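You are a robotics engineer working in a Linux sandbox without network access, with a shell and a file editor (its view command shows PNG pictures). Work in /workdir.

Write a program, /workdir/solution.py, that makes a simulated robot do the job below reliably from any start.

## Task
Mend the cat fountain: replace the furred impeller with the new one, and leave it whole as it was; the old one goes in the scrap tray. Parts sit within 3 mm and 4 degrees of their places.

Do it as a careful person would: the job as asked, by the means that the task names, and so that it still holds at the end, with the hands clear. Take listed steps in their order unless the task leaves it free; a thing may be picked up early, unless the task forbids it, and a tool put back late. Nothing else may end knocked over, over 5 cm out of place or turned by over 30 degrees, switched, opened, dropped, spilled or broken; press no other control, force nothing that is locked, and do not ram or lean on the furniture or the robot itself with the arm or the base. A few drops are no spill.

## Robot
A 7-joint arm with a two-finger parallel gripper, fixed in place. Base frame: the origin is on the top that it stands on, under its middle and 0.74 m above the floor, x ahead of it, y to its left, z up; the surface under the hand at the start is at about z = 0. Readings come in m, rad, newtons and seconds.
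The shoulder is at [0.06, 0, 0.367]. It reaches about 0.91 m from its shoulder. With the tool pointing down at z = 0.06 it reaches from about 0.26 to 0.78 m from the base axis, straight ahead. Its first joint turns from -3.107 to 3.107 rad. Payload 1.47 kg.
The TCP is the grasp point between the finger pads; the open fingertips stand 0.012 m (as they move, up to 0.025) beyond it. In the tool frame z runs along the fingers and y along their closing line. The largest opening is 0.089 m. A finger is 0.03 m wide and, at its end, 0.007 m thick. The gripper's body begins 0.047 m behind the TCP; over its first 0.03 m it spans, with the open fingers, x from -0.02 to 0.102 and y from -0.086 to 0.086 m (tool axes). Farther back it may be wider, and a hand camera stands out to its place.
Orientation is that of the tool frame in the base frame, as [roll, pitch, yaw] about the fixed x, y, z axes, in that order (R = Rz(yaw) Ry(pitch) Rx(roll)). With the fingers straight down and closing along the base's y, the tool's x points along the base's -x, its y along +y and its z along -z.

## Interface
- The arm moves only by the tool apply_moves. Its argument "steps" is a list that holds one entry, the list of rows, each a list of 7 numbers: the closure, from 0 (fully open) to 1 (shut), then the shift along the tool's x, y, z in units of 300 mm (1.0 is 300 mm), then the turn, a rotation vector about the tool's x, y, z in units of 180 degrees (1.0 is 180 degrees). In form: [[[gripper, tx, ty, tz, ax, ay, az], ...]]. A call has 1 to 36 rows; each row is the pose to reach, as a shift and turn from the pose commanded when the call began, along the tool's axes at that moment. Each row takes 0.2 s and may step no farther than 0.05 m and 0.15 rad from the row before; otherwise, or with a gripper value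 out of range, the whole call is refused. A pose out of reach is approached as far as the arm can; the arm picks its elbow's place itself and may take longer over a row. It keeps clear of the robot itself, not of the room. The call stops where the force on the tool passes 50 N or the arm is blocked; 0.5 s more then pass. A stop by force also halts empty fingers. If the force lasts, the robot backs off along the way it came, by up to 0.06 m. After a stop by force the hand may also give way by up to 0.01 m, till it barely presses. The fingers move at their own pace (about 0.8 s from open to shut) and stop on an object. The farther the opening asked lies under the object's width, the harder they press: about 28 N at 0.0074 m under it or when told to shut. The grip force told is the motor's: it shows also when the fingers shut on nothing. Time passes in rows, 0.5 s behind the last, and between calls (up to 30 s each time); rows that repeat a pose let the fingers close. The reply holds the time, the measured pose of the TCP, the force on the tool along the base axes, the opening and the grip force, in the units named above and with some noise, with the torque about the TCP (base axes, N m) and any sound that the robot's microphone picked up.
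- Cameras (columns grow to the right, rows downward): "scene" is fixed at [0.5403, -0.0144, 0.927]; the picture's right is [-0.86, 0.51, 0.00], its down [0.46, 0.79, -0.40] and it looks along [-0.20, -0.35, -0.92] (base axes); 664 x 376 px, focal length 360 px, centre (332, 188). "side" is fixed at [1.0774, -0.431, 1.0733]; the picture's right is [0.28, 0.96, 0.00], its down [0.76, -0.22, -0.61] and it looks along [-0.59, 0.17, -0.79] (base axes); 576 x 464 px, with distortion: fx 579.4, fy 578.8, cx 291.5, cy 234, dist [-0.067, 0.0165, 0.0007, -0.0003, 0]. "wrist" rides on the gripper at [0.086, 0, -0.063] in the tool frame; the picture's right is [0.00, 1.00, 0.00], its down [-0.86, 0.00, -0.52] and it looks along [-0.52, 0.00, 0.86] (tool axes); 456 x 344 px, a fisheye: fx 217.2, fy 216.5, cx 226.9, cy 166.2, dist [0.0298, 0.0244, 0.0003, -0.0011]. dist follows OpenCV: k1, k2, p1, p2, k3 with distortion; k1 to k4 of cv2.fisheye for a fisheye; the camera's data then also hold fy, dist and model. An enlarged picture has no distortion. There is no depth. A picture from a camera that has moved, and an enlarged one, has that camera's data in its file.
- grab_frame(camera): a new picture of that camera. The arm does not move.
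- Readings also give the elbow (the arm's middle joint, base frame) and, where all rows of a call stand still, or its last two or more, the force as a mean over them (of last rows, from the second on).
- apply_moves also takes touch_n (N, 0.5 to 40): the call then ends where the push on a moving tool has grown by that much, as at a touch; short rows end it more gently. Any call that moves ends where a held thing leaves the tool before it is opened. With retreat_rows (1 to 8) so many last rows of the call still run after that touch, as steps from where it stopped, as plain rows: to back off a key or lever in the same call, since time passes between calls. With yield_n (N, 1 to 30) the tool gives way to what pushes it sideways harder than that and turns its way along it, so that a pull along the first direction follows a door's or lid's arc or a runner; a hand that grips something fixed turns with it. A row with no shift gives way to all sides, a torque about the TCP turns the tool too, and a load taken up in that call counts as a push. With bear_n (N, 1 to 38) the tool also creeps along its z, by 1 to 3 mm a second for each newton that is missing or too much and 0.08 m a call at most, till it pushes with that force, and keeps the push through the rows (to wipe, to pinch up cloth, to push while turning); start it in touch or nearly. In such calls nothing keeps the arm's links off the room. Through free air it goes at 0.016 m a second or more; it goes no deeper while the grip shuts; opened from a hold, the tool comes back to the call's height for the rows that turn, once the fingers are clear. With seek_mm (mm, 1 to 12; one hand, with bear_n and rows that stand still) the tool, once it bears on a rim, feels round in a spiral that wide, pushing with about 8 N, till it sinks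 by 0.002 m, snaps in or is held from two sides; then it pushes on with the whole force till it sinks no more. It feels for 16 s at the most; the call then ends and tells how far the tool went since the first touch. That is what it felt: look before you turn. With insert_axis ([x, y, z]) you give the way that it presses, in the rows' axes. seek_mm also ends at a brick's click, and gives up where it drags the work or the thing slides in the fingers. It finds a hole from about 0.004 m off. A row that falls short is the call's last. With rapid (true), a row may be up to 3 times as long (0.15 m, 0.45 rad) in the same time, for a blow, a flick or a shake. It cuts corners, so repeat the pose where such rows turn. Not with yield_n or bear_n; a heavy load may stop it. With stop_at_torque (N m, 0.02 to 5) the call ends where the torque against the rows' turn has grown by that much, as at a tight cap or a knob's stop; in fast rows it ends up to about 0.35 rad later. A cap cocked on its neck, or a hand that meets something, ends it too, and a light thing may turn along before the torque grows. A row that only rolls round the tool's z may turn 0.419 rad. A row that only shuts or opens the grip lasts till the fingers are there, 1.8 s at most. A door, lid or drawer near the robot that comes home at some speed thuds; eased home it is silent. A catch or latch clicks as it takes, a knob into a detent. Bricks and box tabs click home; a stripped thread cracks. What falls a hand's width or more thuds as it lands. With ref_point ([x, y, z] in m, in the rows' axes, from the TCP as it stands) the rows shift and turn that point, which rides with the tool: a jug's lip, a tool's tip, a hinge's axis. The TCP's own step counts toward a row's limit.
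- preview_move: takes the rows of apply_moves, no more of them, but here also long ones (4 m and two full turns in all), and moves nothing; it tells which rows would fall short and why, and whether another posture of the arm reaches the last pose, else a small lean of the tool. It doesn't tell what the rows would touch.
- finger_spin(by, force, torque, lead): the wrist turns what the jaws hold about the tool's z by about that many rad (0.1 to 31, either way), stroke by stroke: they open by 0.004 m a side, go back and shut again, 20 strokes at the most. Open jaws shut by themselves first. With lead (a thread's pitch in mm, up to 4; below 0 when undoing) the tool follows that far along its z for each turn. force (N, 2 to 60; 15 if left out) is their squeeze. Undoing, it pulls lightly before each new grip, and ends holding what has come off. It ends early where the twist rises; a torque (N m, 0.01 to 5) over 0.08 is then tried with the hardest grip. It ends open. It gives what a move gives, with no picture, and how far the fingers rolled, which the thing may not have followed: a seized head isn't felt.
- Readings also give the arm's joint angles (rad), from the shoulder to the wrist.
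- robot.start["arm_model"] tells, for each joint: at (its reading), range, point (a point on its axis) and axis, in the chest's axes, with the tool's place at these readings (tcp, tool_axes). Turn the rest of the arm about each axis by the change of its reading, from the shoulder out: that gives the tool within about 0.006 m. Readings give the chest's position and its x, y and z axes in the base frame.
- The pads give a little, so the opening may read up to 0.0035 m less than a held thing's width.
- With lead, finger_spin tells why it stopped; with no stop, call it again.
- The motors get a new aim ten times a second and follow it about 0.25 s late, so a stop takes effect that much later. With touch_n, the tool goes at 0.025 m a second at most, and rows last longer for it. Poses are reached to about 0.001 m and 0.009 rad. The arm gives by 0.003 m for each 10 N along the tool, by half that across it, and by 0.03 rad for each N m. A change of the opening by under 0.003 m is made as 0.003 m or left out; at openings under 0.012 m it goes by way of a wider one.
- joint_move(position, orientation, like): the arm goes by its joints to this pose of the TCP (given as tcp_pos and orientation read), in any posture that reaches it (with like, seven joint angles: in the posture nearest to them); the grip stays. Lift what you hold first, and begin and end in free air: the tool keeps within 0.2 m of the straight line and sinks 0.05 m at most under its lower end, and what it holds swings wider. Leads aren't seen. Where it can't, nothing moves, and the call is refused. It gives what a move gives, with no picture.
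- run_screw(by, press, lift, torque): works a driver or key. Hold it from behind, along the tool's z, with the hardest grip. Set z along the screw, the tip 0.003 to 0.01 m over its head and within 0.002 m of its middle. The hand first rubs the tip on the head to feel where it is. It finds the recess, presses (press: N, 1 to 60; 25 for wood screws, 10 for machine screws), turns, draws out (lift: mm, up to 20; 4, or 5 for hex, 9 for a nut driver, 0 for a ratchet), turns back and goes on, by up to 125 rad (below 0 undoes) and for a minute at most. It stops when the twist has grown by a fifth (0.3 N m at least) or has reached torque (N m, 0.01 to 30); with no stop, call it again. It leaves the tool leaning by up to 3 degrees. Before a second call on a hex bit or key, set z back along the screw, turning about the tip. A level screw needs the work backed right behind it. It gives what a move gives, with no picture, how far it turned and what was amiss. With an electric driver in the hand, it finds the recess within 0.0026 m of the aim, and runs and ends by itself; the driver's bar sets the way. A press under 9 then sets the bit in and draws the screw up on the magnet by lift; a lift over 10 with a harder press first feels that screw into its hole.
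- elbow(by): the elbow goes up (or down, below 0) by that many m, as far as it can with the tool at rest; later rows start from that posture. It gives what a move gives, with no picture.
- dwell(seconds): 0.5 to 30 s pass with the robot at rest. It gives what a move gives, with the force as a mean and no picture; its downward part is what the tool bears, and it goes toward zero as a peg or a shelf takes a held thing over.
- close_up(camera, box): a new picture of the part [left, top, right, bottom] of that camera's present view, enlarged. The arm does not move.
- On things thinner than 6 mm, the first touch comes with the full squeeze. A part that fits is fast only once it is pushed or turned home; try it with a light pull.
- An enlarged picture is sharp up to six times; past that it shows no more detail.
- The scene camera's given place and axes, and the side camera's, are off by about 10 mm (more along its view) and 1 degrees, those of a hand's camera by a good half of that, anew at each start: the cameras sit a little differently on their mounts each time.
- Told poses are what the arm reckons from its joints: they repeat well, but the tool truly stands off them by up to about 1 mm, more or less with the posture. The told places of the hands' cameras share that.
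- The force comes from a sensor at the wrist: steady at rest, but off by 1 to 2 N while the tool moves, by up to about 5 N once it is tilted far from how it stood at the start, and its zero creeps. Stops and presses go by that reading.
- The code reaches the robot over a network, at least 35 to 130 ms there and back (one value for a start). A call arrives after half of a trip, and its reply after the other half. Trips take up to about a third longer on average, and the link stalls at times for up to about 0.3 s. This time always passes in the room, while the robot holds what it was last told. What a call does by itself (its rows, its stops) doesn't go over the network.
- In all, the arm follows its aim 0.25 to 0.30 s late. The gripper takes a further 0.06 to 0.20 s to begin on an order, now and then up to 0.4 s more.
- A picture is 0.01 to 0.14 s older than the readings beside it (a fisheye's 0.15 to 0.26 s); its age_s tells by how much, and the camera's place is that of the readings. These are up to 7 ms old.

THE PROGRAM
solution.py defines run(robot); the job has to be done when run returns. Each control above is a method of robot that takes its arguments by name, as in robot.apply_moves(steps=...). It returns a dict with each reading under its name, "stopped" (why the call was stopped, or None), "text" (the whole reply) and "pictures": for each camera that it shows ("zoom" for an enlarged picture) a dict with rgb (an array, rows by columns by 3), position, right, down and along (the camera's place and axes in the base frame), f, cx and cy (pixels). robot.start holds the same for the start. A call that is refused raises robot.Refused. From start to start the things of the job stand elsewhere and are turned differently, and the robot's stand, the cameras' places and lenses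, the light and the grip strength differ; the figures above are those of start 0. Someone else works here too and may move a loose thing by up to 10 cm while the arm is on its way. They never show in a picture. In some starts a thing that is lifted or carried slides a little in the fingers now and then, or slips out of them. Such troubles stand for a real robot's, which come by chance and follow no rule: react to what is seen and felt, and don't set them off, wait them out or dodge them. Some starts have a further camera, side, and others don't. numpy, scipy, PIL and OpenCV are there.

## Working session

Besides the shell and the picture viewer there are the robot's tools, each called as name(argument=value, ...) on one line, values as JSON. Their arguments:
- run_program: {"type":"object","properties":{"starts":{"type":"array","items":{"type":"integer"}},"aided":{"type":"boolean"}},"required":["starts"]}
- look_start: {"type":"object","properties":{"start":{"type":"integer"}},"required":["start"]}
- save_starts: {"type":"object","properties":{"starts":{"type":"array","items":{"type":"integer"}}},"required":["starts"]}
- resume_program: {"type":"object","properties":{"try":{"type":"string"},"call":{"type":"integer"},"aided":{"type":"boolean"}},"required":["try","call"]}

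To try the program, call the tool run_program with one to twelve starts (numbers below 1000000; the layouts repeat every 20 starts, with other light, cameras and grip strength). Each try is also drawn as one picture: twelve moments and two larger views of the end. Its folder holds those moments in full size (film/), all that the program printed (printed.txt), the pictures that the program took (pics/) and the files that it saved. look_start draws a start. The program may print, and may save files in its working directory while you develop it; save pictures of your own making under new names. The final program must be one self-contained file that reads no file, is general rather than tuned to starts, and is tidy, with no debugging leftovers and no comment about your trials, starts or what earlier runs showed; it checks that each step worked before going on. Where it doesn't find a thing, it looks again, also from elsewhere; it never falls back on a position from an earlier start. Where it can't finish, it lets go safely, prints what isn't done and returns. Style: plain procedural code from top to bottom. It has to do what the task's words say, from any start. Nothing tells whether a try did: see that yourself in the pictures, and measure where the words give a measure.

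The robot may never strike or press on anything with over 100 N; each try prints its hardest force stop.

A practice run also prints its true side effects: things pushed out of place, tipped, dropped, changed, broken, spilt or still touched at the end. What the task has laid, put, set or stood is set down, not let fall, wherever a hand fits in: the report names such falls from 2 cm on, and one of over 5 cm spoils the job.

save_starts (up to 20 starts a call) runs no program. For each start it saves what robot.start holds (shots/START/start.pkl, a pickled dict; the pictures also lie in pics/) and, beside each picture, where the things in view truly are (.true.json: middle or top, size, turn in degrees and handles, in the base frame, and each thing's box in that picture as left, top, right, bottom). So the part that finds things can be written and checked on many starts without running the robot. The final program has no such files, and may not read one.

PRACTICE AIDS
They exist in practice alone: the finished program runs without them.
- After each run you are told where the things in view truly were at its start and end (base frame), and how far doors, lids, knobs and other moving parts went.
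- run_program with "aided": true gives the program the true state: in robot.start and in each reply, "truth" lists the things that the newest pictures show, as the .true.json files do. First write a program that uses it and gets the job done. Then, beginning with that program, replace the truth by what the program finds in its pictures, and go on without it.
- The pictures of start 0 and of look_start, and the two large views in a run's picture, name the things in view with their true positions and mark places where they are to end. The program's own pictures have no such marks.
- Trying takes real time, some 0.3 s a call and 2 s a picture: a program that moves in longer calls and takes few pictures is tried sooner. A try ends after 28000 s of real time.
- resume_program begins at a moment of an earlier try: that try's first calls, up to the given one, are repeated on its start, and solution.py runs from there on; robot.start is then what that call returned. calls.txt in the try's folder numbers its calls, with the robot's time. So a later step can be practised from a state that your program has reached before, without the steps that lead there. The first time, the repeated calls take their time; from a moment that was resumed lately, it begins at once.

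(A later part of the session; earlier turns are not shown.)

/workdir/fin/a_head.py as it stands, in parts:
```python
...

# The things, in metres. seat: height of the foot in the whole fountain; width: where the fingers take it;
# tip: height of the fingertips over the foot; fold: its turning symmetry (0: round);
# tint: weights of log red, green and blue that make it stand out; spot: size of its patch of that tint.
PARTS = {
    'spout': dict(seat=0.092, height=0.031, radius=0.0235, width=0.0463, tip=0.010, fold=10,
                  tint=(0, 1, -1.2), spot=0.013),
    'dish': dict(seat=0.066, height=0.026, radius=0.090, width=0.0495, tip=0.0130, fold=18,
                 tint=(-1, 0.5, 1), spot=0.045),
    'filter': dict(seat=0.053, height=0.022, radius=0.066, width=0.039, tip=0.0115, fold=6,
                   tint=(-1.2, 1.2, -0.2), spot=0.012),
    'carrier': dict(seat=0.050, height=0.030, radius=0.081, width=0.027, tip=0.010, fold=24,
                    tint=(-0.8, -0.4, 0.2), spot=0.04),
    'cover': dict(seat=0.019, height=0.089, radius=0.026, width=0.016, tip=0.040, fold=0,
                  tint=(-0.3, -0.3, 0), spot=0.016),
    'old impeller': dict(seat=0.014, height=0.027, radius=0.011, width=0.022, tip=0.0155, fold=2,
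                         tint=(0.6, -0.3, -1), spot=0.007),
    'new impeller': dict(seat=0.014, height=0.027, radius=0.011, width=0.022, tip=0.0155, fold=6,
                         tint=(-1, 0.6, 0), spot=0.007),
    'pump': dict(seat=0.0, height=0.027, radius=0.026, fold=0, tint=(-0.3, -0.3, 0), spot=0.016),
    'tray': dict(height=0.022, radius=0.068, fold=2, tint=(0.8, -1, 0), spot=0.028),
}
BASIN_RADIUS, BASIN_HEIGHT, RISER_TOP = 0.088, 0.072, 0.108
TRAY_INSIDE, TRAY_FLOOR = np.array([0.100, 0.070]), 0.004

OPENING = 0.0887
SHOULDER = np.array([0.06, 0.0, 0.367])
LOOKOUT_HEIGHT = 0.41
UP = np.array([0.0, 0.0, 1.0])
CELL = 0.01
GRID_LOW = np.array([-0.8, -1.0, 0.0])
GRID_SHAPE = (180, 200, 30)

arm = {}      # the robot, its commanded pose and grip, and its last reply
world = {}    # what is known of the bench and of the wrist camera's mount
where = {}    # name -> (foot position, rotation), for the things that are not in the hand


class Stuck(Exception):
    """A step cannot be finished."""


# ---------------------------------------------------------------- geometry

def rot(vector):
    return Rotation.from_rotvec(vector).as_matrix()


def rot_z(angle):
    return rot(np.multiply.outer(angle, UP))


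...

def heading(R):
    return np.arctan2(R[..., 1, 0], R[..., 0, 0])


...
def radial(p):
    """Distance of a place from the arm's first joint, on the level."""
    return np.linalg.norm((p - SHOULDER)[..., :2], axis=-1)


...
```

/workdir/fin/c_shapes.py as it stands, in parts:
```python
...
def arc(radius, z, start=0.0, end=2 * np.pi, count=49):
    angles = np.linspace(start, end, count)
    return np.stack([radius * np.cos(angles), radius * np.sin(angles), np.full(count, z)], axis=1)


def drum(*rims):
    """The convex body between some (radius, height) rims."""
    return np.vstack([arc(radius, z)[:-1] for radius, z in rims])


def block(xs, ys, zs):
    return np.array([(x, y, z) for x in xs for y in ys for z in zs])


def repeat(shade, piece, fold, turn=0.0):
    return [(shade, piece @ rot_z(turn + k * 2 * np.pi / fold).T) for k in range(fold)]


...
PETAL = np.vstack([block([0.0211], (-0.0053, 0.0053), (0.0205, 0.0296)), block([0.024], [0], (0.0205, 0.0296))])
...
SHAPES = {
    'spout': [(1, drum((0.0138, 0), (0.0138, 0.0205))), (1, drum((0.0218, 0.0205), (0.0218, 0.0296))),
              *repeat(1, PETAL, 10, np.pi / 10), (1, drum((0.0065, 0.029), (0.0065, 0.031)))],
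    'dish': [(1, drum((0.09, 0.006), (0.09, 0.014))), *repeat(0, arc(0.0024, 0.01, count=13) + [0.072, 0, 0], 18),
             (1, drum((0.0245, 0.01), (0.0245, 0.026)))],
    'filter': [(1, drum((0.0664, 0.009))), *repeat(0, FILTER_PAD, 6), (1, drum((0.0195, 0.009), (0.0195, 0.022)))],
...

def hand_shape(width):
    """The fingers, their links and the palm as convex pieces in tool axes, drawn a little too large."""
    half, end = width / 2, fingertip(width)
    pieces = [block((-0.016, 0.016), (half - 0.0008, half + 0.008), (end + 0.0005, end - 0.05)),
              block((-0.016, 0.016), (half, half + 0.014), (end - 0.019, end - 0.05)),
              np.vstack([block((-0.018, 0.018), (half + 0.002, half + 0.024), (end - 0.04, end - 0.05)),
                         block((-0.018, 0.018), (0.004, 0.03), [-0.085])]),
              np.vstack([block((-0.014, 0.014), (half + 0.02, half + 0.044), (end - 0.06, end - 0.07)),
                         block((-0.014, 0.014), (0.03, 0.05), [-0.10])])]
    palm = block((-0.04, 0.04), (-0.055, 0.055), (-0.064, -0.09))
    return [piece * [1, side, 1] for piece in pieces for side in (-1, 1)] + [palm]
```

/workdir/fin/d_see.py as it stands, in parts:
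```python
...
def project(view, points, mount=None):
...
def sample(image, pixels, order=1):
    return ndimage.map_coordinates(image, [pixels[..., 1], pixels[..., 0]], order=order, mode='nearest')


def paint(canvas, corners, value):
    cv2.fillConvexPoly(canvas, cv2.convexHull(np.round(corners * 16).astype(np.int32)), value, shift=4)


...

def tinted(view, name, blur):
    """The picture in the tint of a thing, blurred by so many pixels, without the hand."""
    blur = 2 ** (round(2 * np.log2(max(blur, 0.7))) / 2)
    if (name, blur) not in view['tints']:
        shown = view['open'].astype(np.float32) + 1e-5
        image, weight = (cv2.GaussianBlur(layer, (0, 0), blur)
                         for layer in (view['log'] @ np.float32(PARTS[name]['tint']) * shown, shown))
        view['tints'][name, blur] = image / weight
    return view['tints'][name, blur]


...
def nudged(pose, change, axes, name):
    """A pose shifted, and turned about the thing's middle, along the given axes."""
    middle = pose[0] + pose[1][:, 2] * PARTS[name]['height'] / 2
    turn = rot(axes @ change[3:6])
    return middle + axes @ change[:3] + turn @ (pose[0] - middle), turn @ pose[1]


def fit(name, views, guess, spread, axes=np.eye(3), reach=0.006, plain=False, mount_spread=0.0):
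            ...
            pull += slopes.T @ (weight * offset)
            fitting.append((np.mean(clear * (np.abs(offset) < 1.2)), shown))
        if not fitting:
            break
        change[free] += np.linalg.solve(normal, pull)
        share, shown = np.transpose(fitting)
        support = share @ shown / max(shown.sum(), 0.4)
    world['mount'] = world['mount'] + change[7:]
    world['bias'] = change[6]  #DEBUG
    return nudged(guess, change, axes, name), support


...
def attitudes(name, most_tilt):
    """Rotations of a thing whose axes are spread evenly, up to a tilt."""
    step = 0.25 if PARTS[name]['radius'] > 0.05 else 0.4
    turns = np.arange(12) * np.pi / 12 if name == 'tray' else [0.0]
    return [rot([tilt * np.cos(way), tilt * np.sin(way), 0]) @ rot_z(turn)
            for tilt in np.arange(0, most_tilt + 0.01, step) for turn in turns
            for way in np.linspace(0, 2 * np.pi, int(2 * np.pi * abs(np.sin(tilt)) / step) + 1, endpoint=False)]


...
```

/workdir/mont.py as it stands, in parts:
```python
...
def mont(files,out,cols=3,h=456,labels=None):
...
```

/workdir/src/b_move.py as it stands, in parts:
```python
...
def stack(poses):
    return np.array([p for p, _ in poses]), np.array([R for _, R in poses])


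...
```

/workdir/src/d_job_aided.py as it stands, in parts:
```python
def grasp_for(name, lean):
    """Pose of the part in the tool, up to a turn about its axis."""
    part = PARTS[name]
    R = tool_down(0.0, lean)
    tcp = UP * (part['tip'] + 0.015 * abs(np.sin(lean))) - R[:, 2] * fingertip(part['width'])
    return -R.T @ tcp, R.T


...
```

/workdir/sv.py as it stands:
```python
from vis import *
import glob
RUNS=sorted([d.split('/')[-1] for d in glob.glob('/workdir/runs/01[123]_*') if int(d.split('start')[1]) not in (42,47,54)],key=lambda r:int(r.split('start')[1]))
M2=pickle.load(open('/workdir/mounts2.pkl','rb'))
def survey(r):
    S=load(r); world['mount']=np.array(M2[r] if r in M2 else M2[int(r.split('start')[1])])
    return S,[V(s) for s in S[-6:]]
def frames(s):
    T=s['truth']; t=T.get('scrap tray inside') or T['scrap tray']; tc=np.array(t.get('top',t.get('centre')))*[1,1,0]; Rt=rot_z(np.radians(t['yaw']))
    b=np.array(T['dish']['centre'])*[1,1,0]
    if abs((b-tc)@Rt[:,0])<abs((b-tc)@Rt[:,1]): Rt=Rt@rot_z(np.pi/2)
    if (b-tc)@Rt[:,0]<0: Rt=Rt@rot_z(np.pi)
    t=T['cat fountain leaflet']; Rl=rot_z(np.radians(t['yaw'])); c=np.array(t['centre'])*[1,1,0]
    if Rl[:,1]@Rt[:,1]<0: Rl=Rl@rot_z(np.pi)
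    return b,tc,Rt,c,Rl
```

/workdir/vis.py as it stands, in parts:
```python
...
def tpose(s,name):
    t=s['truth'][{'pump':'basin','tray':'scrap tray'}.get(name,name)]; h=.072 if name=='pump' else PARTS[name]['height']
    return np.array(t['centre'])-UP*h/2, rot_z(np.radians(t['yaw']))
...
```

View /workdir/v1.png

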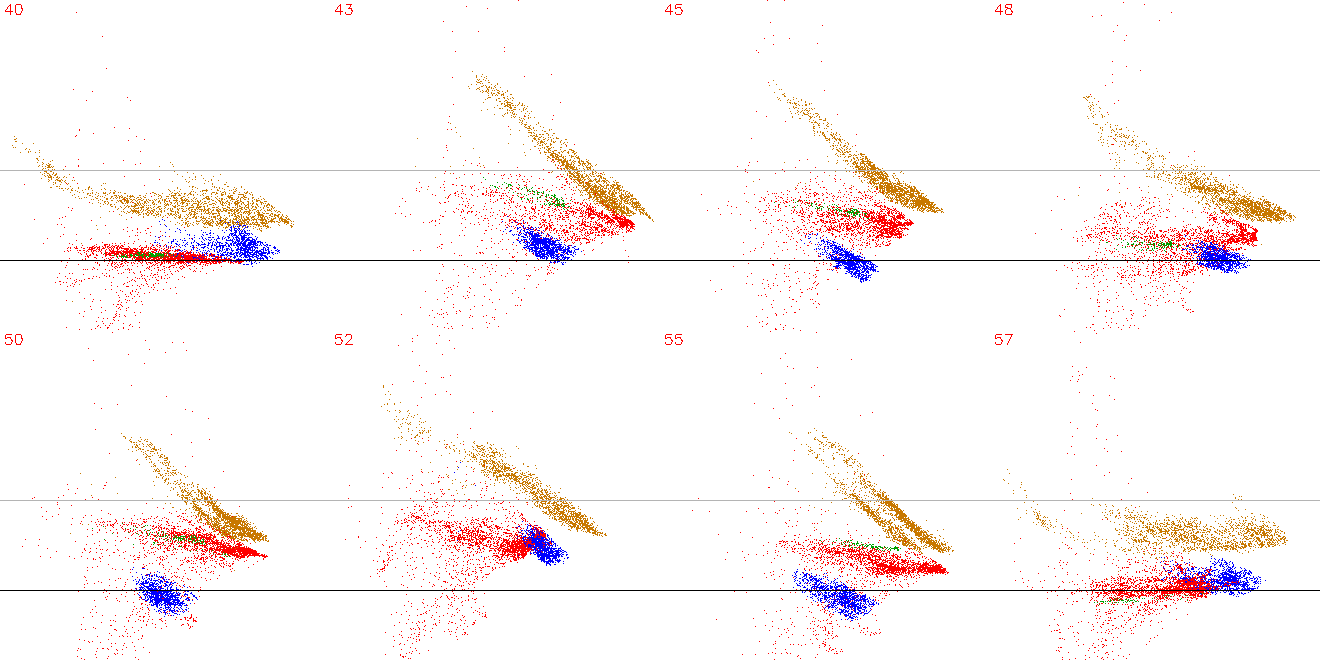

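```bash
cd /workdir; cat > fin/f_bench.py <<'E'


# ---------------------------------------------------------------- the bench

def colours(view):
    """Brightness, warmth and greenness of a view's pixels."""
    return cv2.GaussianBlur(view['log'], (0, 0), 1.2) @ np.float32([[0, 0.6, -1], [1, 0.4, 1], [0, -1, 0]])


def wood_colour(views, foot):
    """Straight lines for the warmth and the greenness of the bench against its brightness, from around the fountain."""
    ring, seen = foot * [1, 1, 0] + np.vstack([arc(radius, 0.0, count=150) for radius in (0.12, 0.135, 0.15)]), []
    for view in views:
        pixels = project(view, ring)
        pixels = np.round(pixels[sample(view['open'], pixels, 0) > 0]).astype(int)
        seen.append(colours(view)[pixels[:, 1], pixels[:, 0]])
    seen = np.vstack(seen)
    light = np.stack([np.ones(len(seen)), seen[:, 0]], axis=1)
    miss = seen[:, 1:] - np.median(seen[:, 1:], axis=0)
    for tolerance in (0.08, 0.06, 0.05, 0.04):
        near = np.abs(miss).max(axis=1) < tolerance
        lines = np.linalg.lstsq(light[near], seen[near, 1:], rcond=None)[0]
        miss = seen[:, 1:] - light @ lines
    return lines


def bare_wood(view, lines):
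    """Mask of the pixels that show the bare bench."""
    colour = colours(view)
    warm, green = np.moveaxis(colour[..., 1:] - lines[0] - colour[..., :1] * lines[1], -1, 0)
    likely = (warm > -0.035) & (warm < 0.15) & (np.abs(green) < 0.04)
    labels = np.where(likely, cv2.GC_PR_FGD, cv2.GC_PR_BGD).astype(np.uint8)
    labels[(view['open'] == 0) | (np.abs(green) > 0.15) | (warm < -0.25)] = cv2.GC_BGD
    layers = np.dstack([colour[..., 0] * 60 - 120, warm * 400 + 128, green * 400 + 128])
    cv2.grabCut(np.clip(layers, 0, 255).astype(np.uint8), labels, None, np.zeros((1, 65)), np.zeros((1, 65)), 2,
                cv2.GC_INIT_WITH_MASK)
    return labels == cv2.GC_PR_FGD
E
cat > e.py <<'E'
import os,time; os.environ['VIS']='a_head c_shapes d_see f_bench'
from sv import *
ims=[]
for k,r in enumerate(RUNS):
    S,W=survey(r); b=frames(S[-1])[0]; lines=wood_colour(W,b); t=time.time()
    for v in (W[1],W[5]):
        m=bare_wood(v,lines); im=v['rgb'][...,::-1].copy(); im[m]=im[m]*[1,.55,1]; ims.append(im)
print(time.time()-t)
mont(ims,'v1.png',6,180,[r[-2:] for r in RUNS for _ in 'ab'])
E
python e.py
```

```text
0.7387921810150146
```

View /workdir/v1.png

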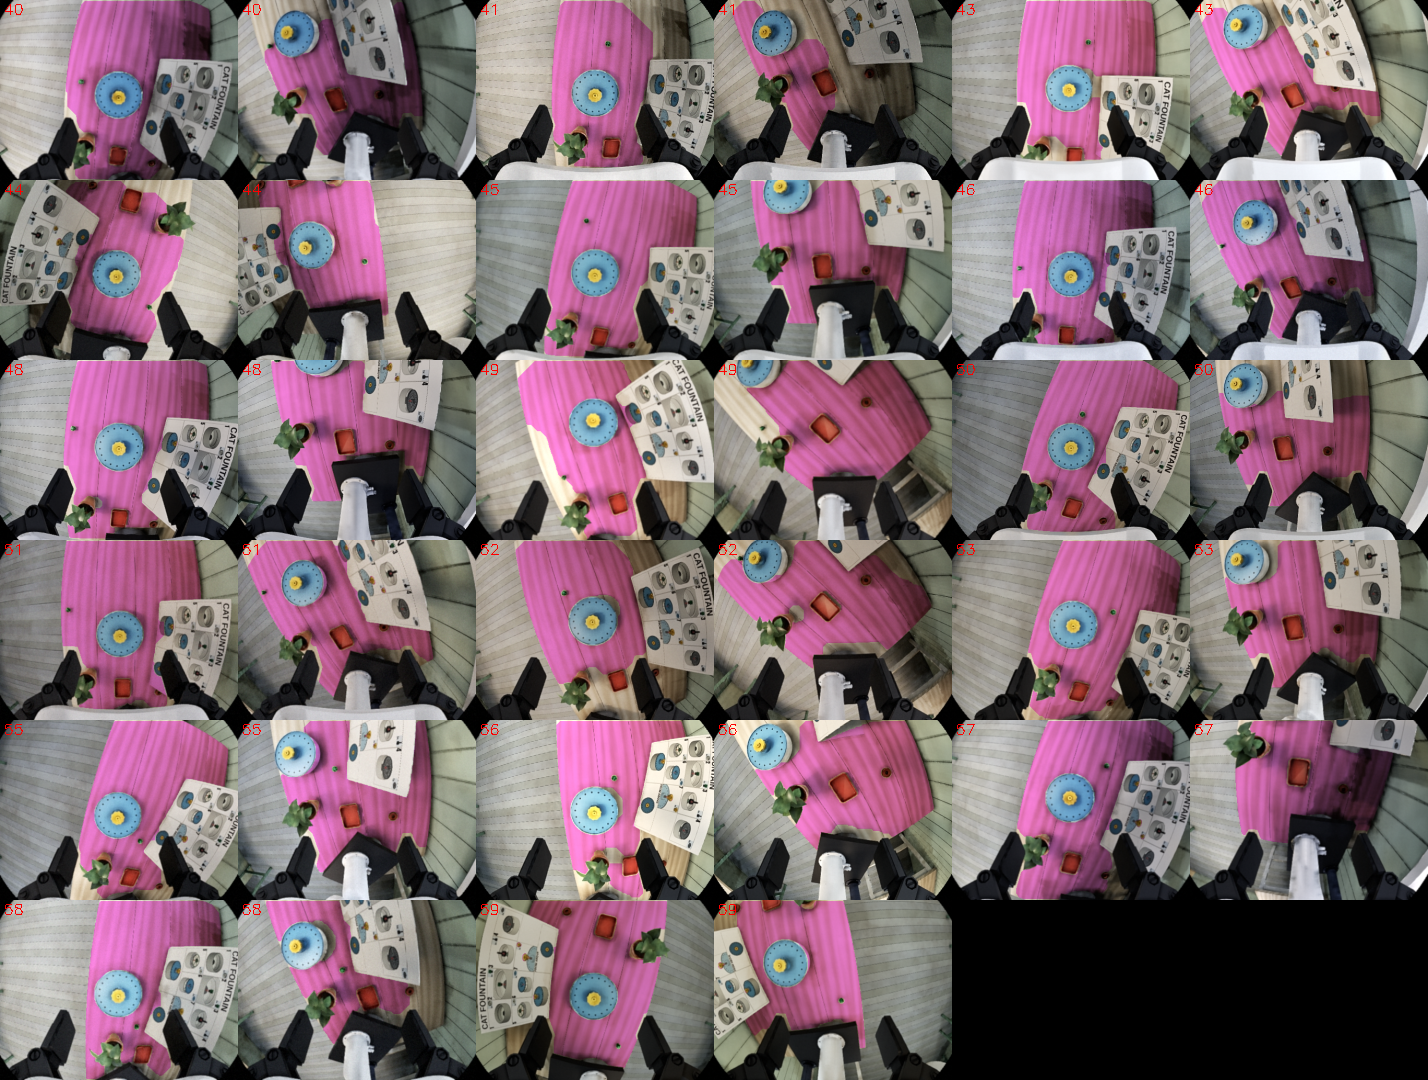

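```bash
cd /workdir; grep -v '^   \.' runs/010_start21/log.txt | tail -12 | cut -c1-260; tail -12 runs/010_start21/log.txt | cut -c1-200; echo; grep -v '^   \.' runs/010_start26/log.txt | tail -6 | cut -c1-260;  grep -n -B4 -A2 'left the' runs/010_start26/log.txt | cut -c1-200; grep -h INHAND runs/010_start{21,26,27,34}/log.txt | awk '{print}' | cut -c1-90 | grep -v 'tilt [0-2] ' | head -20; ls runs/010_start21 runs/010_start21/film | head -30
```

```text
[390.1] plan dish cost 0.00 lean 0.0 [ 0.458 -0.353  0.066]
[390.1] travel level 0.155 short 0.000
[411.0] INHAND dish off mm [ 0.1  1.  -0.2] tilt 0 yaw 0.2 w 0.05
[411.0] travel level 0.165 short 0.000
[415.8] INHAND dish off mm [-0.   0.8  0.5] tilt 1 yaw 0.0 w 0.05
[425.5] SET dish height over seat 0.0007
   CHANGED 428.8 dish [0.458, -0.353, 0.133] 130.0 -> [0.457, -0.354, 0.079] 130.0 0
[428.8] DONE dish [0.457, -0.354, 0.079] 130.0 0 wanted [ 0.458 -0.353  0.066]
[428.8] plan spout cost 0.12 lean 0.0 [ 0.458 -0.353  0.092]
[428.8] travel level 0.151 short 0.000
[449.0] INHAND spout off mm [ -9.2 -62.4  16.8] tilt 65 yaw 10.9 w 0.0344
[449.0] LOST {'name': 'flower spout', 'centre': [0.513, -0.179, 0.019], 'size': [0.047, 0.047, 0.031], 'yaw': -139.0, 'tilt': 65, 'foot_top_z': [-0.013, 0.051]}
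   . 437.0 [0.5599, -0.2212, 0.0811] F [-0.42, 0.15, 0.14] w 0.0655 0.1 q [1.8, -1.2, -2.0, 1.8, -1.2, 1.1, -0.4] 
   . 438.2 [0.5596, -0.2213, 0.0821] F [-0.4, 0.02, -0.1] w 0.0655 0.0 q [1.8, -1.2, -2.0, 1.8, -1.2, 1.1, -0.4] 
   . 439.3 [0.5594, -0.2201, 0.0808] F [-0.35, -0.06, 0.01] w 0.0655 0.0 q [1.8, -1.2, -2.0, 1.8, -1.2, 1.1, -0.4] 
   . 442.0 [0.5614, -0.2216, 0.0339] F [-0.5, 0.2, 0.3] w 0.0655 0.2 q [1.8, -1.2, -2.1, 1.8, -1.3, 1.0, -0.4] 
   . 443.1 [0.5598, -0.221, 0.0322] F [-0.42, 0.02, 0.37] w 0.0651 0.1 q [1.8, -1.2, -2.1, 1.8, -1.3, 1.0, -0.4] 
   . 444.3 [0.5598, -0.2208, 0.0308] F [-0.49, -0.02, 0.3] w 0.0655 0.1 q [1.8, -1.2, -2.1, 1.8, -1.3, 1.0, -0.4] 
   . 445.5 [0.5599, -0.221, 0.0321] F [-0.45, 0.0, 0.04] w 0.0655 0.1 q [1.8, -1.2, -2.1, 1.8, -1.3, 1.0, -0.4] 
   . 446.6 [0.56, -0.2211, 0.032] F [-0.44, -0.03, 0.08] w 0.0655 0.1 q [1.8, -1.2, -2.1, 1.8, -1.3, 1.0, -0.4] 
   . 447.8 [0.5599, -0.221, 0.032] F [-0.39, -0.04, -0.02] w 0.0344 0.0 q [1.8, -1.2, -2.1, 1.8, -1.3, 1.0, -0.4] 
   . 449.0 [0.56, -0.2209, 0.0519] F [-0.8, -0.1, -0.2] w 0.0344 0.2 q [1.8, -1.2, -2.0, 1.8, -1.3, 1.1, -0.4] 
[449.0] INHAND spout off mm [ -9.2 -62.4  16.8] tilt 65 yaw 10.9 w 0.0344
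[449.0] LOST {'name': 'flower spout', 'centre': [0.513, -0.179, 0.019], 'size': [0.047, 0.047, 0.031], 'yaw': -139.0, 'tilt': 65, 'foot_top_z': [-0.013, 0.051]}

[341.1] plan filter cost 0.08 lean 0.0 [ 0.439 -0.314  0.053]
[341.1] travel level 0.154 short 0.000
[360.1] INHAND filter off mm [0.3 0.1 0.3] tilt 0 yaw 0.1 w 0.0396
[360.1] travel level 0.165 short 0.000
[363.4] INHAND filter off mm [-31.  -98.5  70.4] tilt 47 yaw 8.0 w 0.0268
[363.4] LOST {'name': 'carbon filter', 'centre': [0.48, -0.22, 0.071], 'size': [0.132, 0.132, 0.022], 'yaw': 155.0, 'tilt': 47, 'foot_top_z': [0.013, 0.129]}
321-   . 360.1 [0.5098, -0.1401, 0.0544] F [0.3, 0.0, -0.6] w 0.0396 28.0 q [2.0, -0.8, -2.3, 2.1, -1.0, 0.7, 0.7] 
322-[360.1] INHAND filter off mm [0.3 0.1 0.3] tilt 0 yaw 0.1 w 0.0396
323-[360.1] travel level 0.165 short 0.000
324-   . 361.8 [0.5104, -0.1396, 0.1649] F [0.2, -0.3, -0.7] w 0.0396 27.9 q [1.8, -0.6, -2.0, 2.2, -0.7, 0.8, 0.5] 
325:   . 363.4 [0.4393, -0.3153, 0.1654] F [0.2, -0.6, 0.1] w 0.0268 0.0 q [1.5, -0.5, -2.2, 2.1, -0.6, 0.8, 0.5] stopped in row 6: the held thing left the tool; the commanded pose is now the measured
326-[363.4] INHAND filter off mm [-31.  -98.5  70.4] tilt 47 yaw 8.0 w 0.0268
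327-[363.4] LOST {'name': 'carbon filter', 'centre': [0.48, -0.22, 0.071], 'size': [0.132, 0.132, 0.022], 'yaw': 155.0, 'tilt': 47, 'foot_top_z': [0.013, 0.129]}
[449.0] INHAND spout off mm [ -9.2 -62.4  16.8] tilt 65 yaw 10.9 w 0.0344
[363.4] INHAND filter off mm [-31.  -98.5  70.4] tilt 47 yaw 8.0 w 0.0268
runs/010_start21:
calls.txt
film
film.png
log.txt
pics
printed.txt
shots.pkl
solution.py

runs/010_start21/film:
00_0s.png
01_21s.png
02_49s.png
03_72s.png
04_96s.png
05_122s.png
06_163s.png
07_203s.png
08_255s.png
09_316s.png
10_394s.png
11_449s.png
```

```bash
cd /workdir; grep -h "SET" runs/0{07,09,10}_*/log.txt | awk '{n=$3; if($3=="old"||$3=="new") n=$3$4; a[n]=a[n]" "$NF} END{for(k in a) print k, a[k]}'; grep -n -A14 "SET cover" runs/010_start34/log.txt | tail -16 | cut -c1-150; grep -B3 -A1 "pop" runs/010_start{21,26,34}/log.txt | cut -c24-170
```

```text
newimpeller  0.0120 0.0003 0.0130
dish  -0.0007 0.0007 0.0002 0.0000 -0.0000 0.0002
oldimpeller  0.0008 0.0003 0.0003 0.0004
carrier  0.0000 -0.0001 0.0000 0.0001 0.0005 0.0004 0.0001
spout  0.0007 0.0011 0.0001 0.0006 0.0009
filter  0.0002 0.0003 0.0001 0.0002 0.0000 0.0011
cover  0.0001 0.0021 -0.0002 0.0019 0.0004 0.0004 0.0020
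--
256:[320.6] SET cover height over seat 0.0020
257-   . 322.5 [0.343, 0.3519, 0.0877] F [-1.87, -2.9, 7.51] w 0.0161 26.0 q [0.9, 0.4, -0.0, 2.3, 0.0, 0.4, -0.0] 
258-   . 324.4 [0.3435, 0.3526, 0.0873] F [-2.82, -4.31, 13.31] w 0.0161 26.4 q [0.9, 0.4, -0.0, 2.3, 0.0, 0.4, -0.0] 
259-   . 326.2 [0.3428, 0.3517, 0.0864] F [-6.64, -9.71, 23.96] w 0.0161 26.3 q [0.9, 0.4, -0.0, 2.3, 0.0, 0.4, -0.0]  heard: snap
260-   . 328.1 [0.3449, 0.3544, 0.0769] F [-5.92, -8.4, 26.45] w 0.0161 25.7 q [0.9, 0.4, -0.0, 2.3, 0.0, 0.4, -0.0] 
261-   . 329.4 [0.3448, 0.3542, 0.0769] F [-0.83, -2.36, 13.5] w 0.0161 25.8 q [0.9, 0.4, -0.0, 2.3, 0.0, 0.4, -0.0] 
262-   . 330.7 [0.3447, 0.3542, 0.077] F [1.46, 0.53, 6.13] w 0.0161 25.8 q [0.9, 0.4, -0.0, 2.3, 0.0, 0.4, -0.0] 
263-   . 332.0 [0.3447, 0.3541, 0.077] F [2.28, 1.51, 3.56] w 0.0161 26.0 q [0.9, 0.4, -0.0, 2.3, 0.0, 0.4, -0.0] 
264-   . 333.2 [0.3447, 0.3542, 0.077] F [2.48, 0.67, 2.13] w 0.0161 25.9 q [0.9, 0.4, -0.0, 2.3, 0.0, 0.4, -0.0] 
265-   . 334.5 [0.344, 0.3533, 0.0771] F [1.93, 1.74, 0.29] w 0.0161 26.0 q [0.9, 0.4, -0.0, 2.3, 0.0, 0.4, -0.0] 
266-   . 335.8 [0.3437, 0.3529, 0.0771] F [2.06, 2.08, -1.56] w 0.0161 25.8 q [0.9, 0.4, -0.0, 2.3, 0.0, 0.4, -0.0] 
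267-   . 337.0 [0.3429, 0.3526, 0.0771] F [2.13, 1.05, -2.89] w 0.0161 26.0 q [0.9, 0.4, -0.0, 2.3, 0.0, 0.4, -0.0] 
268-   . 338.1 [0.3429, 0.3526, 0.077] F [2.2, 1.1, -2.9] w 0.0161 26.0 q [0.9, 0.4, -0.0, 2.3, 0.0, 0.4, -0.0] 
269-   . 339.4 [0.3428, 0.3522, 0.0777] F [0.59, -0.04, -0.53] w 0.0315 0.0 q [0.9, 0.4, -0.0, 2.3, 0.0, 0.4, -0.0] 
270-   . 340.9 [0.3429, 0.3526, 0.1398] F [0.0, -0.4, 0.2] w 0.0315 0.0 q [0.9, 0.3, -0.1, 2.3, 0.0, 0.6, 0.0] 
t-   . 182.6 [0.4622, -0.3534, 0.0864] F [-0.3, -0.1, -0.13] w 0.0357 0.0 q [1.6, -0.9, -2.2, 1.9, -1.0, 0.9, 0.6] 
t-   . 183.7 [0.4624, -0.3531, 0.0864] F [-0.07, 0.28, -0.03] w 0.0155 28.2 q [1.6, -0.9, -2.2, 1.9, -1.0, 0.9, 0.6] 
t-   . 185.9 [0.4622, -0.353, 0.0864] F [0.94, -0.09, -0.6] w 0.0155 27.8 q [1.6, -0.9, -2.2, 1.9, -1.0, 0.9, 0.6] 
t:   . 187.8 [0.4624, -0.3536, 0.088] F [-0.72, 0.09, -0.34] w 0.0155 28.1 q [1.6, -0.9, -2.2, 1.9, -1.0, 0.9, 0.6]  heard: pop
t-[187.8] INHAND cover off mm [-0.4  1.2  0.6] tilt 0 yaw -0.1 w 0.0155

t-   . 172.1 [0.4446, -0.3186, 0.0879] F [0.1, -0.17, -0.3] w 0.0361 0.1 q [1.5, -1.0, -2.1, 1.9, -1.0, 1.0, 0.6] 
t-   . 173.3 [0.4454, -0.3185, 0.0881] F [0.76, 0.0, 0.2] w 0.0161 27.7 q [1.5, -1.0, -2.1, 1.9, -1.0, 1.0, 0.6] 
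t-   . 174.5 [0.4444, -0.3184, 0.088] F [2.51, -0.07, -0.8] w 0.0161 28.0 q [1.5, -1.0, -2.1, 1.9, -1.0, 1.0, 0.6] 
t:   . 175.7 [0.4446, -0.319, 0.0896] F [0.26, 0.19, -0.36] w 0.0161 27.6 q [1.5, -1.0, -2.1, 1.9, -1.0, 1.0, 0.6]  heard: pop
t-[175.7] INHAND cover off mm [-0.9  0.2  0.8] tilt 0 yaw 0.1 w 0.0161

t-   . 194.1 [0.343, 0.3521, 0.0868] F [0.17, -0.36, 0.19] w 0.0361 0.0 q [0.8, 0.4, 0.1, 2.3, -0.1, 0.4, 0.1] 
t-   . 195.6 [0.343, 0.3521, 0.0868] F [0.08, -0.28, 0.25] w 0.0161 26.0 q [0.8, 0.4, 0.1, 2.3, -0.1, 0.4, 0.1] 
t-   . 196.9 [0.343, 0.3521, 0.0868] F [-1.69, 0.73, 0.26] w 0.0161 26.1 q [0.8, 0.4, 0.1, 2.3, -0.1, 0.4, 0.1] 
t:   . 198.2 [0.3437, 0.352, 0.0885] F [-0.46, -0.52, 0.05] w 0.0161 26.0 q [0.8, 0.4, 0.1, 2.3, -0.1, 0.4, 0.1]  heard: pop
t-[198.2] INHAND cover off mm [-0.4 -0.5  0.7] tilt 0 yaw 0.1 w 0.0161grep: runs/007_*/log.txt: No such file or directory
```

```bash
cd /workdir; python - <<'E'
import re
s=open('fin/a_head.py').read()
a=s.index('# The things, in metres'); b=s.index('arm = {}')
s=s[:a]+'''# The things, in metres. seat: height of the foot in the whole fountain; width: where the fingers take it;
# tip: height of the fingertips over the foot; waist: where they take it when it has fallen over;
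# fold: its turning symmetry (0: round); ribs: edges that the fingers go between;
# tint: weights of log red, green and blue that make it stand out; spot: size of its patch of that tint.
PARTS = {
    'spout': dict(seat=0.092, height=0.031, radius=0.0235, width=0.0463, tip=0.010, waist=0.025, fold=10, ribs=10,
                  tint=(0, 1, -1.2), spot=0.013),
    'dish': dict(seat=0.066, height=0.026, radius=0.090, width=0.0495, tip=0.0130, fold=18,
                 tint=(-1, 0.5, 1), spot=0.045),
    'filter': dict(seat=0.053, height=0.022, radius=0.066, width=0.039, tip=0.0115, fold=6,
                   tint=(-1.2, 1.2, -0.2), spot=0.012),
    'carrier': dict(seat=0.050, height=0.030, radius=0.081, width=0.027, tip=0.010, fold=24,
                    tint=(-0.8, -0.4, 0.2), spot=0.04),
    'cover': dict(seat=0.019, height=0.089, radius=0.026, width=0.016, tip=0.040, waist=0.052, fold=0,
                  tint=(-0.3, -0.3, 0), spot=0.016),
    'old impeller': dict(seat=0.014, height=0.027, radius=0.011, width=0.022, tip=0.0155, waist=0.020, fold=2, ribs=6,
                         tint=(0.6, -0.3, -1), spot=0.007),
    'new impeller': dict(seat=0.014, height=0.027, radius=0.011, width=0.022, tip=0.0155, waist=0.020, fold=6, ribs=6,
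                         tint=(-1, 0.6, 0), spot=0.007),
    'pump': dict(seat=0.0, height=0.027, radius=0.026, fold=0, tint=(-0.3, -0.3, 0), spot=0.016),
    'tray': dict(height=0.022, radius=0.068, fold=2, tint=(0.8, -1, 0), spot=0.028),
}
STACK = ('cover', 'carrier', 'filter', 'dish', 'spout')
BASIN_RADIUS, BASIN_BORE, BASIN_HEIGHT, RISER_TOP = 0.088, 0.078, 0.072, 0.108
TRAY_INSIDE, TRAY_WALL, TRAY_FLOOR = np.array([0.050, 0.035]), 0.005, 0.004

OPENING = 0.0887
SHOULDER = np.array([0.06, 0.0, 0.367])
STAND_LOW, STAND_HIGH = np.array([-0.135, -0.145, -1.0]), np.array([0.145, 0.205, 0.1])
LOOKOUT_HEIGHT = 0.41
UP, FLAT = np.array([0.0, 0.0, 1.0]), np.array([1.0, 1.0, 0.0])
CELL, GRID = 0.01, (141, 141, 30)

'''+s[b:]
s=s.replace('''where = {}    # name -> (foot position, rotation), for the things that are not in the hand
''','''where = {}    # name -> (foot position, rotation), for the things that are not in the hand
seated = []   # what is in the fountain, from the pump up
''')
s=s.replace('''    """A step cannot be finished."""
''','''    """A step cannot be finished."""


class Again(Exception):
    """A step went amiss and is to be tried again."""
''')
s=s.replace('''def heading(R):''','''def tilt(R):
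    return np.arccos(np.clip(R[2, 2], -1, 1))


def apart(a, b):
    """Distance between places, on the level."""
    return np.linalg.norm((a - b)[..., :2], axis=-1)


def heading(R):''')
s=s.replace("return np.linalg.norm((p - SHOULDER)[..., :2], axis=-1)","return apart(p, SHOULDER)")
open('fin/a_head.py','w').write(s)

s=open('fin/c_shapes.py').read()
s=s.replace("*repeat(1, PETAL, 10, np.pi / 10)","*repeat(1, PETAL, 10)").replace("def repeat(shade, piece, fold, turn=0.0):","def repeat(shade, piece, fold):").replace("rot_z(turn + k * 2","rot_z(k * 2")
s=s.replace('''

def hand_shape(width):''','''

def corners_of(name, pose):
    return pose[0] + np.vstack([corners for _, corners in SHAPES[name]]) @ pose[1].T


def middle_of(name, pose):
    return pose[0] + pose[1][:, 2] * PARTS[name]['height'] / 2


def hand_shape(width):''')
open('fin/c_shapes.py','w').write(s)

s=open('fin/d_see.py').read()
s=s.replace('''def tinted(view''','''def without(view, bodies):
    """A view in which some convex bodies, given by their corners, are masked as well."""
    hidden = np.zeros_like(view['open'])
    for corners in bodies:
        paint(hidden, project(view, corners), 1)
    return dict(view, open=view['open'] * (1 - cv2.dilate(hidden, np.ones((5, 5), np.uint8))), tints={})


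def tinted(view''')
s=s.replace("    middle = pose[0] + pose[1][:, 2] * PARTS[name]['height'] / 2\n    turn = rot(axes","    middle = middle_of(name, pose)\n    turn = rot(axes")
s=s.replace("rot([tilt * np.cos(way), tilt * np.sin(way), 0])","rot([lean * np.cos(way), lean * np.sin(way), 0])").replace("for tilt in np.arange(0, most_tilt","for lean in np.arange(0, most_tilt").replace("abs(np.sin(tilt))","abs(np.sin(lean))")
s=s.replace("    world['bias'] = change[6]  #DEBUG\n","")
open('fin/d_see.py','w').write(s)

s=open('fin/f_bench.py').read()
s=s.replace("foot * [1, 1, 0]","foot * FLAT")
s=s.replace('''    likely = (warm > -0.035) & (warm < 0.15) & (np.abs(green) < 0.04)
''','''    shade = np.clip(np.median(colour[..., 0][np.hypot(warm, green) < 0.03]) - colour[..., 0], 0, 1)
    likely = (warm > -0.035 - 0.1 * shade * abs(lines[1, 0])) & (warm < 0.12 + 0.2 * shade) & (np.abs(green) < 0.04 + 0.04 * shade)
''')
s+='''

def map_bench(views):
    """Map the bench top, and the room over it: a place is free where some view shows bare wood through it."""
    foot = where['pump'][0]
    corner = foot * FLAT - CELL * (np.array(GRID) // 2) * FLAT
    cells = corner + CELL * np.moveaxis(np.indices(GRID), 0, -1)
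    known = [foot + drum((BASIN_RADIUS, 0), (PARTS['dish']['radius'], 0.08)), block(*np.transpose([STAND_LOW * FLAT, STAND_HIGH])),
             *(corners_of(name, pose) for name, pose in where.items())]
    lines, through, seen = wood_colour(views, foot), np.zeros(GRID, int), np.zeros(GRID, int)
    for view in views:
        pixels = project(view, cells)
        through += sample(bare_wood(view, lines).astype(np.uint8), pixels, 0)
        seen += sample(without(view, known)['open'], pixels, 0)
    patches, _ = ndimage.label(ndimage.binary_opening(through[..., 0] > 0))
    bare = patches == 1 + np.bincount(patches.ravel())[1:].argmax()
    top = np.zeros(GRID[:2], np.uint8)
    paint(top, np.argwhere(bare)[:, ::-1], 1)
    inland = ndimage.distance_transform_edt(top) * CELL
    blocked = (through == 0) & (seen > 0)
    feet = ndimage.binary_opening(blocked[..., 0] & (inland > 0.015), np.ones((3, 3)))
    blocked &= (ndimage.distance_transform_edt(~feet) * CELL < 0.06)[..., None]
    pieces, _ = ndimage.label(blocked)
    blocked &= np.isin(pieces, pieces[..., 0][feet])
    blocked |= radial(cells) < 0.08
    world.update(corner=corner, inland=inland, distance=ndimage.distance_transform_edt(~blocked) * CELL - CELL / 2)
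'''
open('fin/f_bench.py','w').write(s)
E
cat >> sv.py <<'E'
def setup(s):
    b,tc,Rt,c,Rl=frames(s); where.clear(); Rb=rot_z(np.radians(s['truth']['dish']['yaw']))
    seated[:]=['pump','old impeller',*STACK]
    for n in seated: where[n]=b+UP*PARTS[n]['seat'],Rb
    where['tray']=tc,Rt; where['new impeller']=tpose(s,'new impeller')
def true_occ(s):
    b,tc,Rt,c,Rl=frames(s)
    G=world['corner']+CELL*np.moveaxis(np.indices(GRID),0,-1); L=(G-tc)@Rt
    occ=(np.hypot(L[...,0]-.08,L[...,1]-.18)<.065)&(L[...,2]<.19)&((L[...,2]>.08)|(np.hypot(L[...,0]-.08,L[...,1]-.18)<.035))
    occ|=(np.hypot(L[...,0]+.04,L[...,1]+.2)<.02)&(L[...,2]<.015)
    table=((abs(L[...,1]+.05)<.36)&(L[...,0]>-.38)&(L[...,0]<.9))[...,0]
    L=(G-c)@Rl
    occ|=(abs(L[...,0])<.21)&(abs(.097-L[...,2]/1.96-L[...,1])<.006)&(L[...,2]<.265)
    return occ,table
def map_pic(s,k=3):
    occ,table=true_occ(s); B=world['distance']<0
    h=(B*np.arange(1,31)).max(2)
    im=cv2.applyColorMap((h*8).astype(np.uint8),cv2.COLORMAP_TURBO); im[h==0]=(60,60,60); im[(h==0)&(world['inland']>0)]=(200,200,200)
    miss=(occ&(world['distance']>.012)).any(2); im[miss]=(255,0,255)
    im=cv2.resize(im,None,fx=k,fy=k,interpolation=0)
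    for m in (table,occ.any(2)):
        cv2.drawContours(im,cv2.findContours(cv2.resize(m.astype(np.uint8),None,fx=k,fy=k,interpolation=0),cv2.RETR_LIST,cv2.CHAIN_APPROX_NONE)[0],-1,(0,0,0),1)
    for n,(f,_) in where.items():
        q=((f-world['corner'])/CELL+.5)*k; cv2.circle(im,(int(q[1]),int(q[0])),int(PARTS[n]['radius']/CELL*k),(0,120,0),1)
    return im
E
cat > e.py <<'E'
import os,time; os.environ['VIS']='a_head c_shapes d_see f_bench'
from sv import *
ims=[]
for k,r in enumerate(RUNS):
    S,W=survey(r); setup(S[-1]); t=time.time(); map_bench(W); ims.append(map_pic(S[-1],2))
print(time.time()-t)
mont(ims,'v1.png',5,282,[r[-2:] for r in RUNS])
E
python e.py
```

```text
2.380561113357544
```

View /workdir/v1.png

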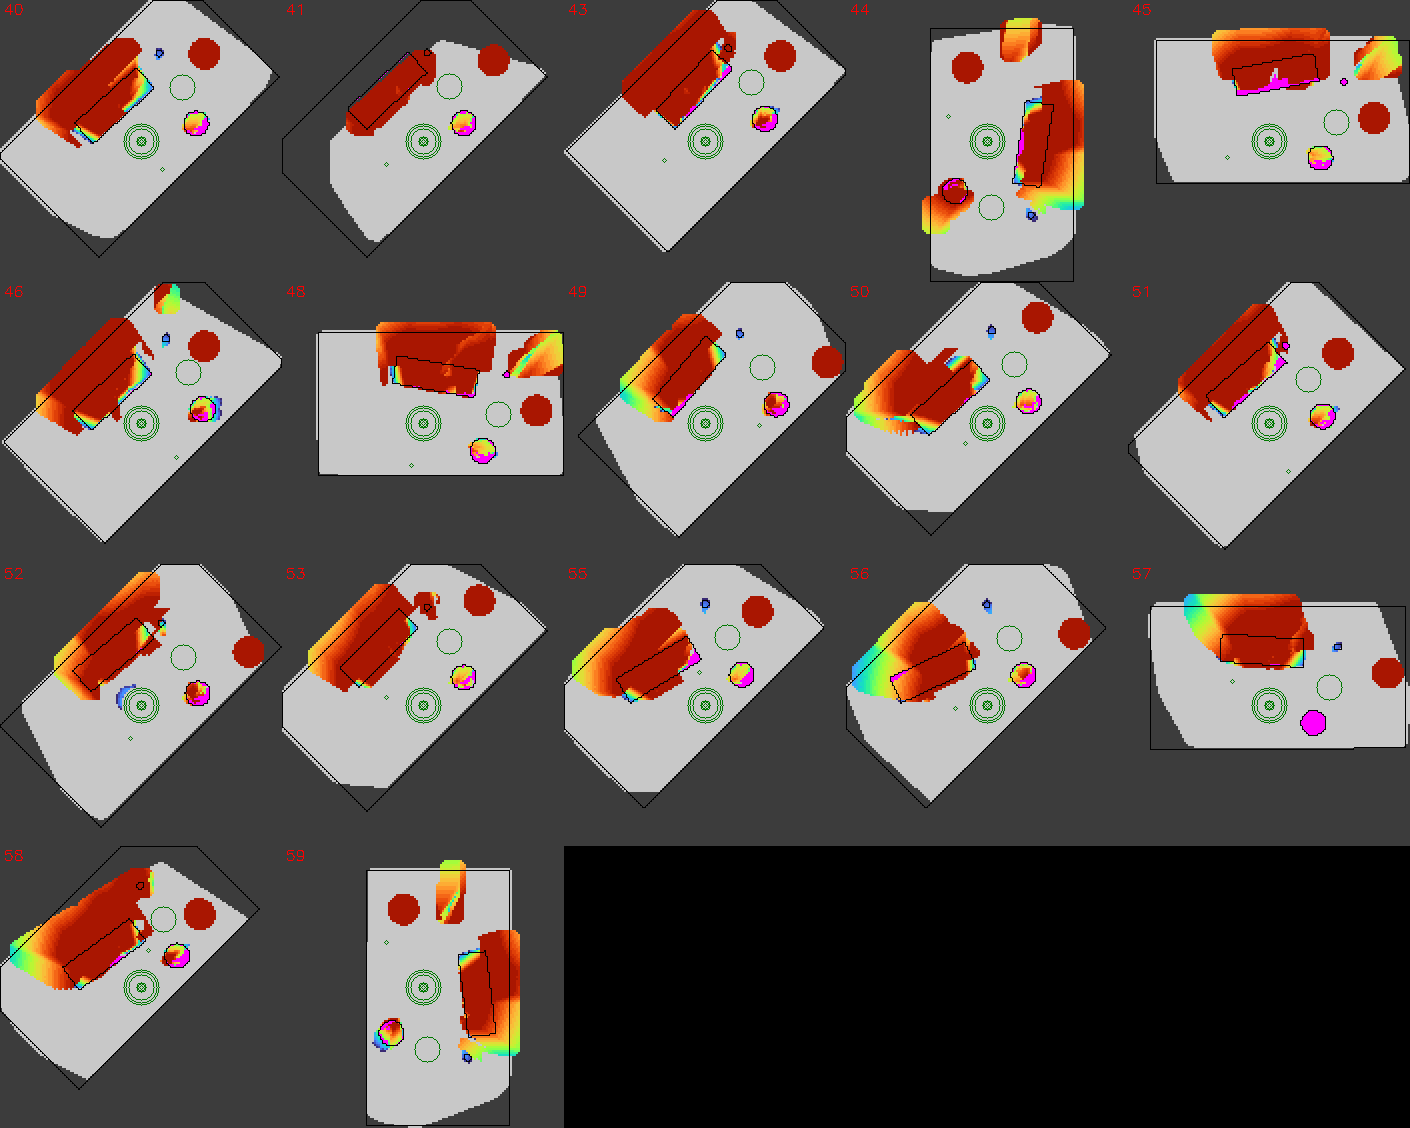

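```bash
cd /workdir; cat > e.py <<'E'
import os,time; os.environ['VIS']='a_head c_shapes d_see f_bench'
from sv import *
ims=[]
for r in ('012_start45','013_start57','012_start41'):
    S,W=survey(r); b,tc,Rt,c,Rl=frames(S[-1]); lines=wood_colour(W,b)
    q=np.array([[-.21,.097,0],[.21,.097,0],[.21,-.038,.265],[-.21,-.038,.265],[-.21,.097,0]]); X=c+np.vstack([np.linspace(a,e,20) for a,e in zip(q,q[1:])])@Rl.T
    for v in (W[0],W[2],W[3],W[5]):
        m=bare_wood(v,lines); im=v['rgb'][...,::-1].copy(); im[m]=im[m]*[1,.7,1]
        cv2.polylines(im,[project(v,X).astype(np.int32)],False,(0,255,0),1); ims.append(im)
mont(ims,'v1.png',4,260)
E
python e.py
```

```text
(no output)
```

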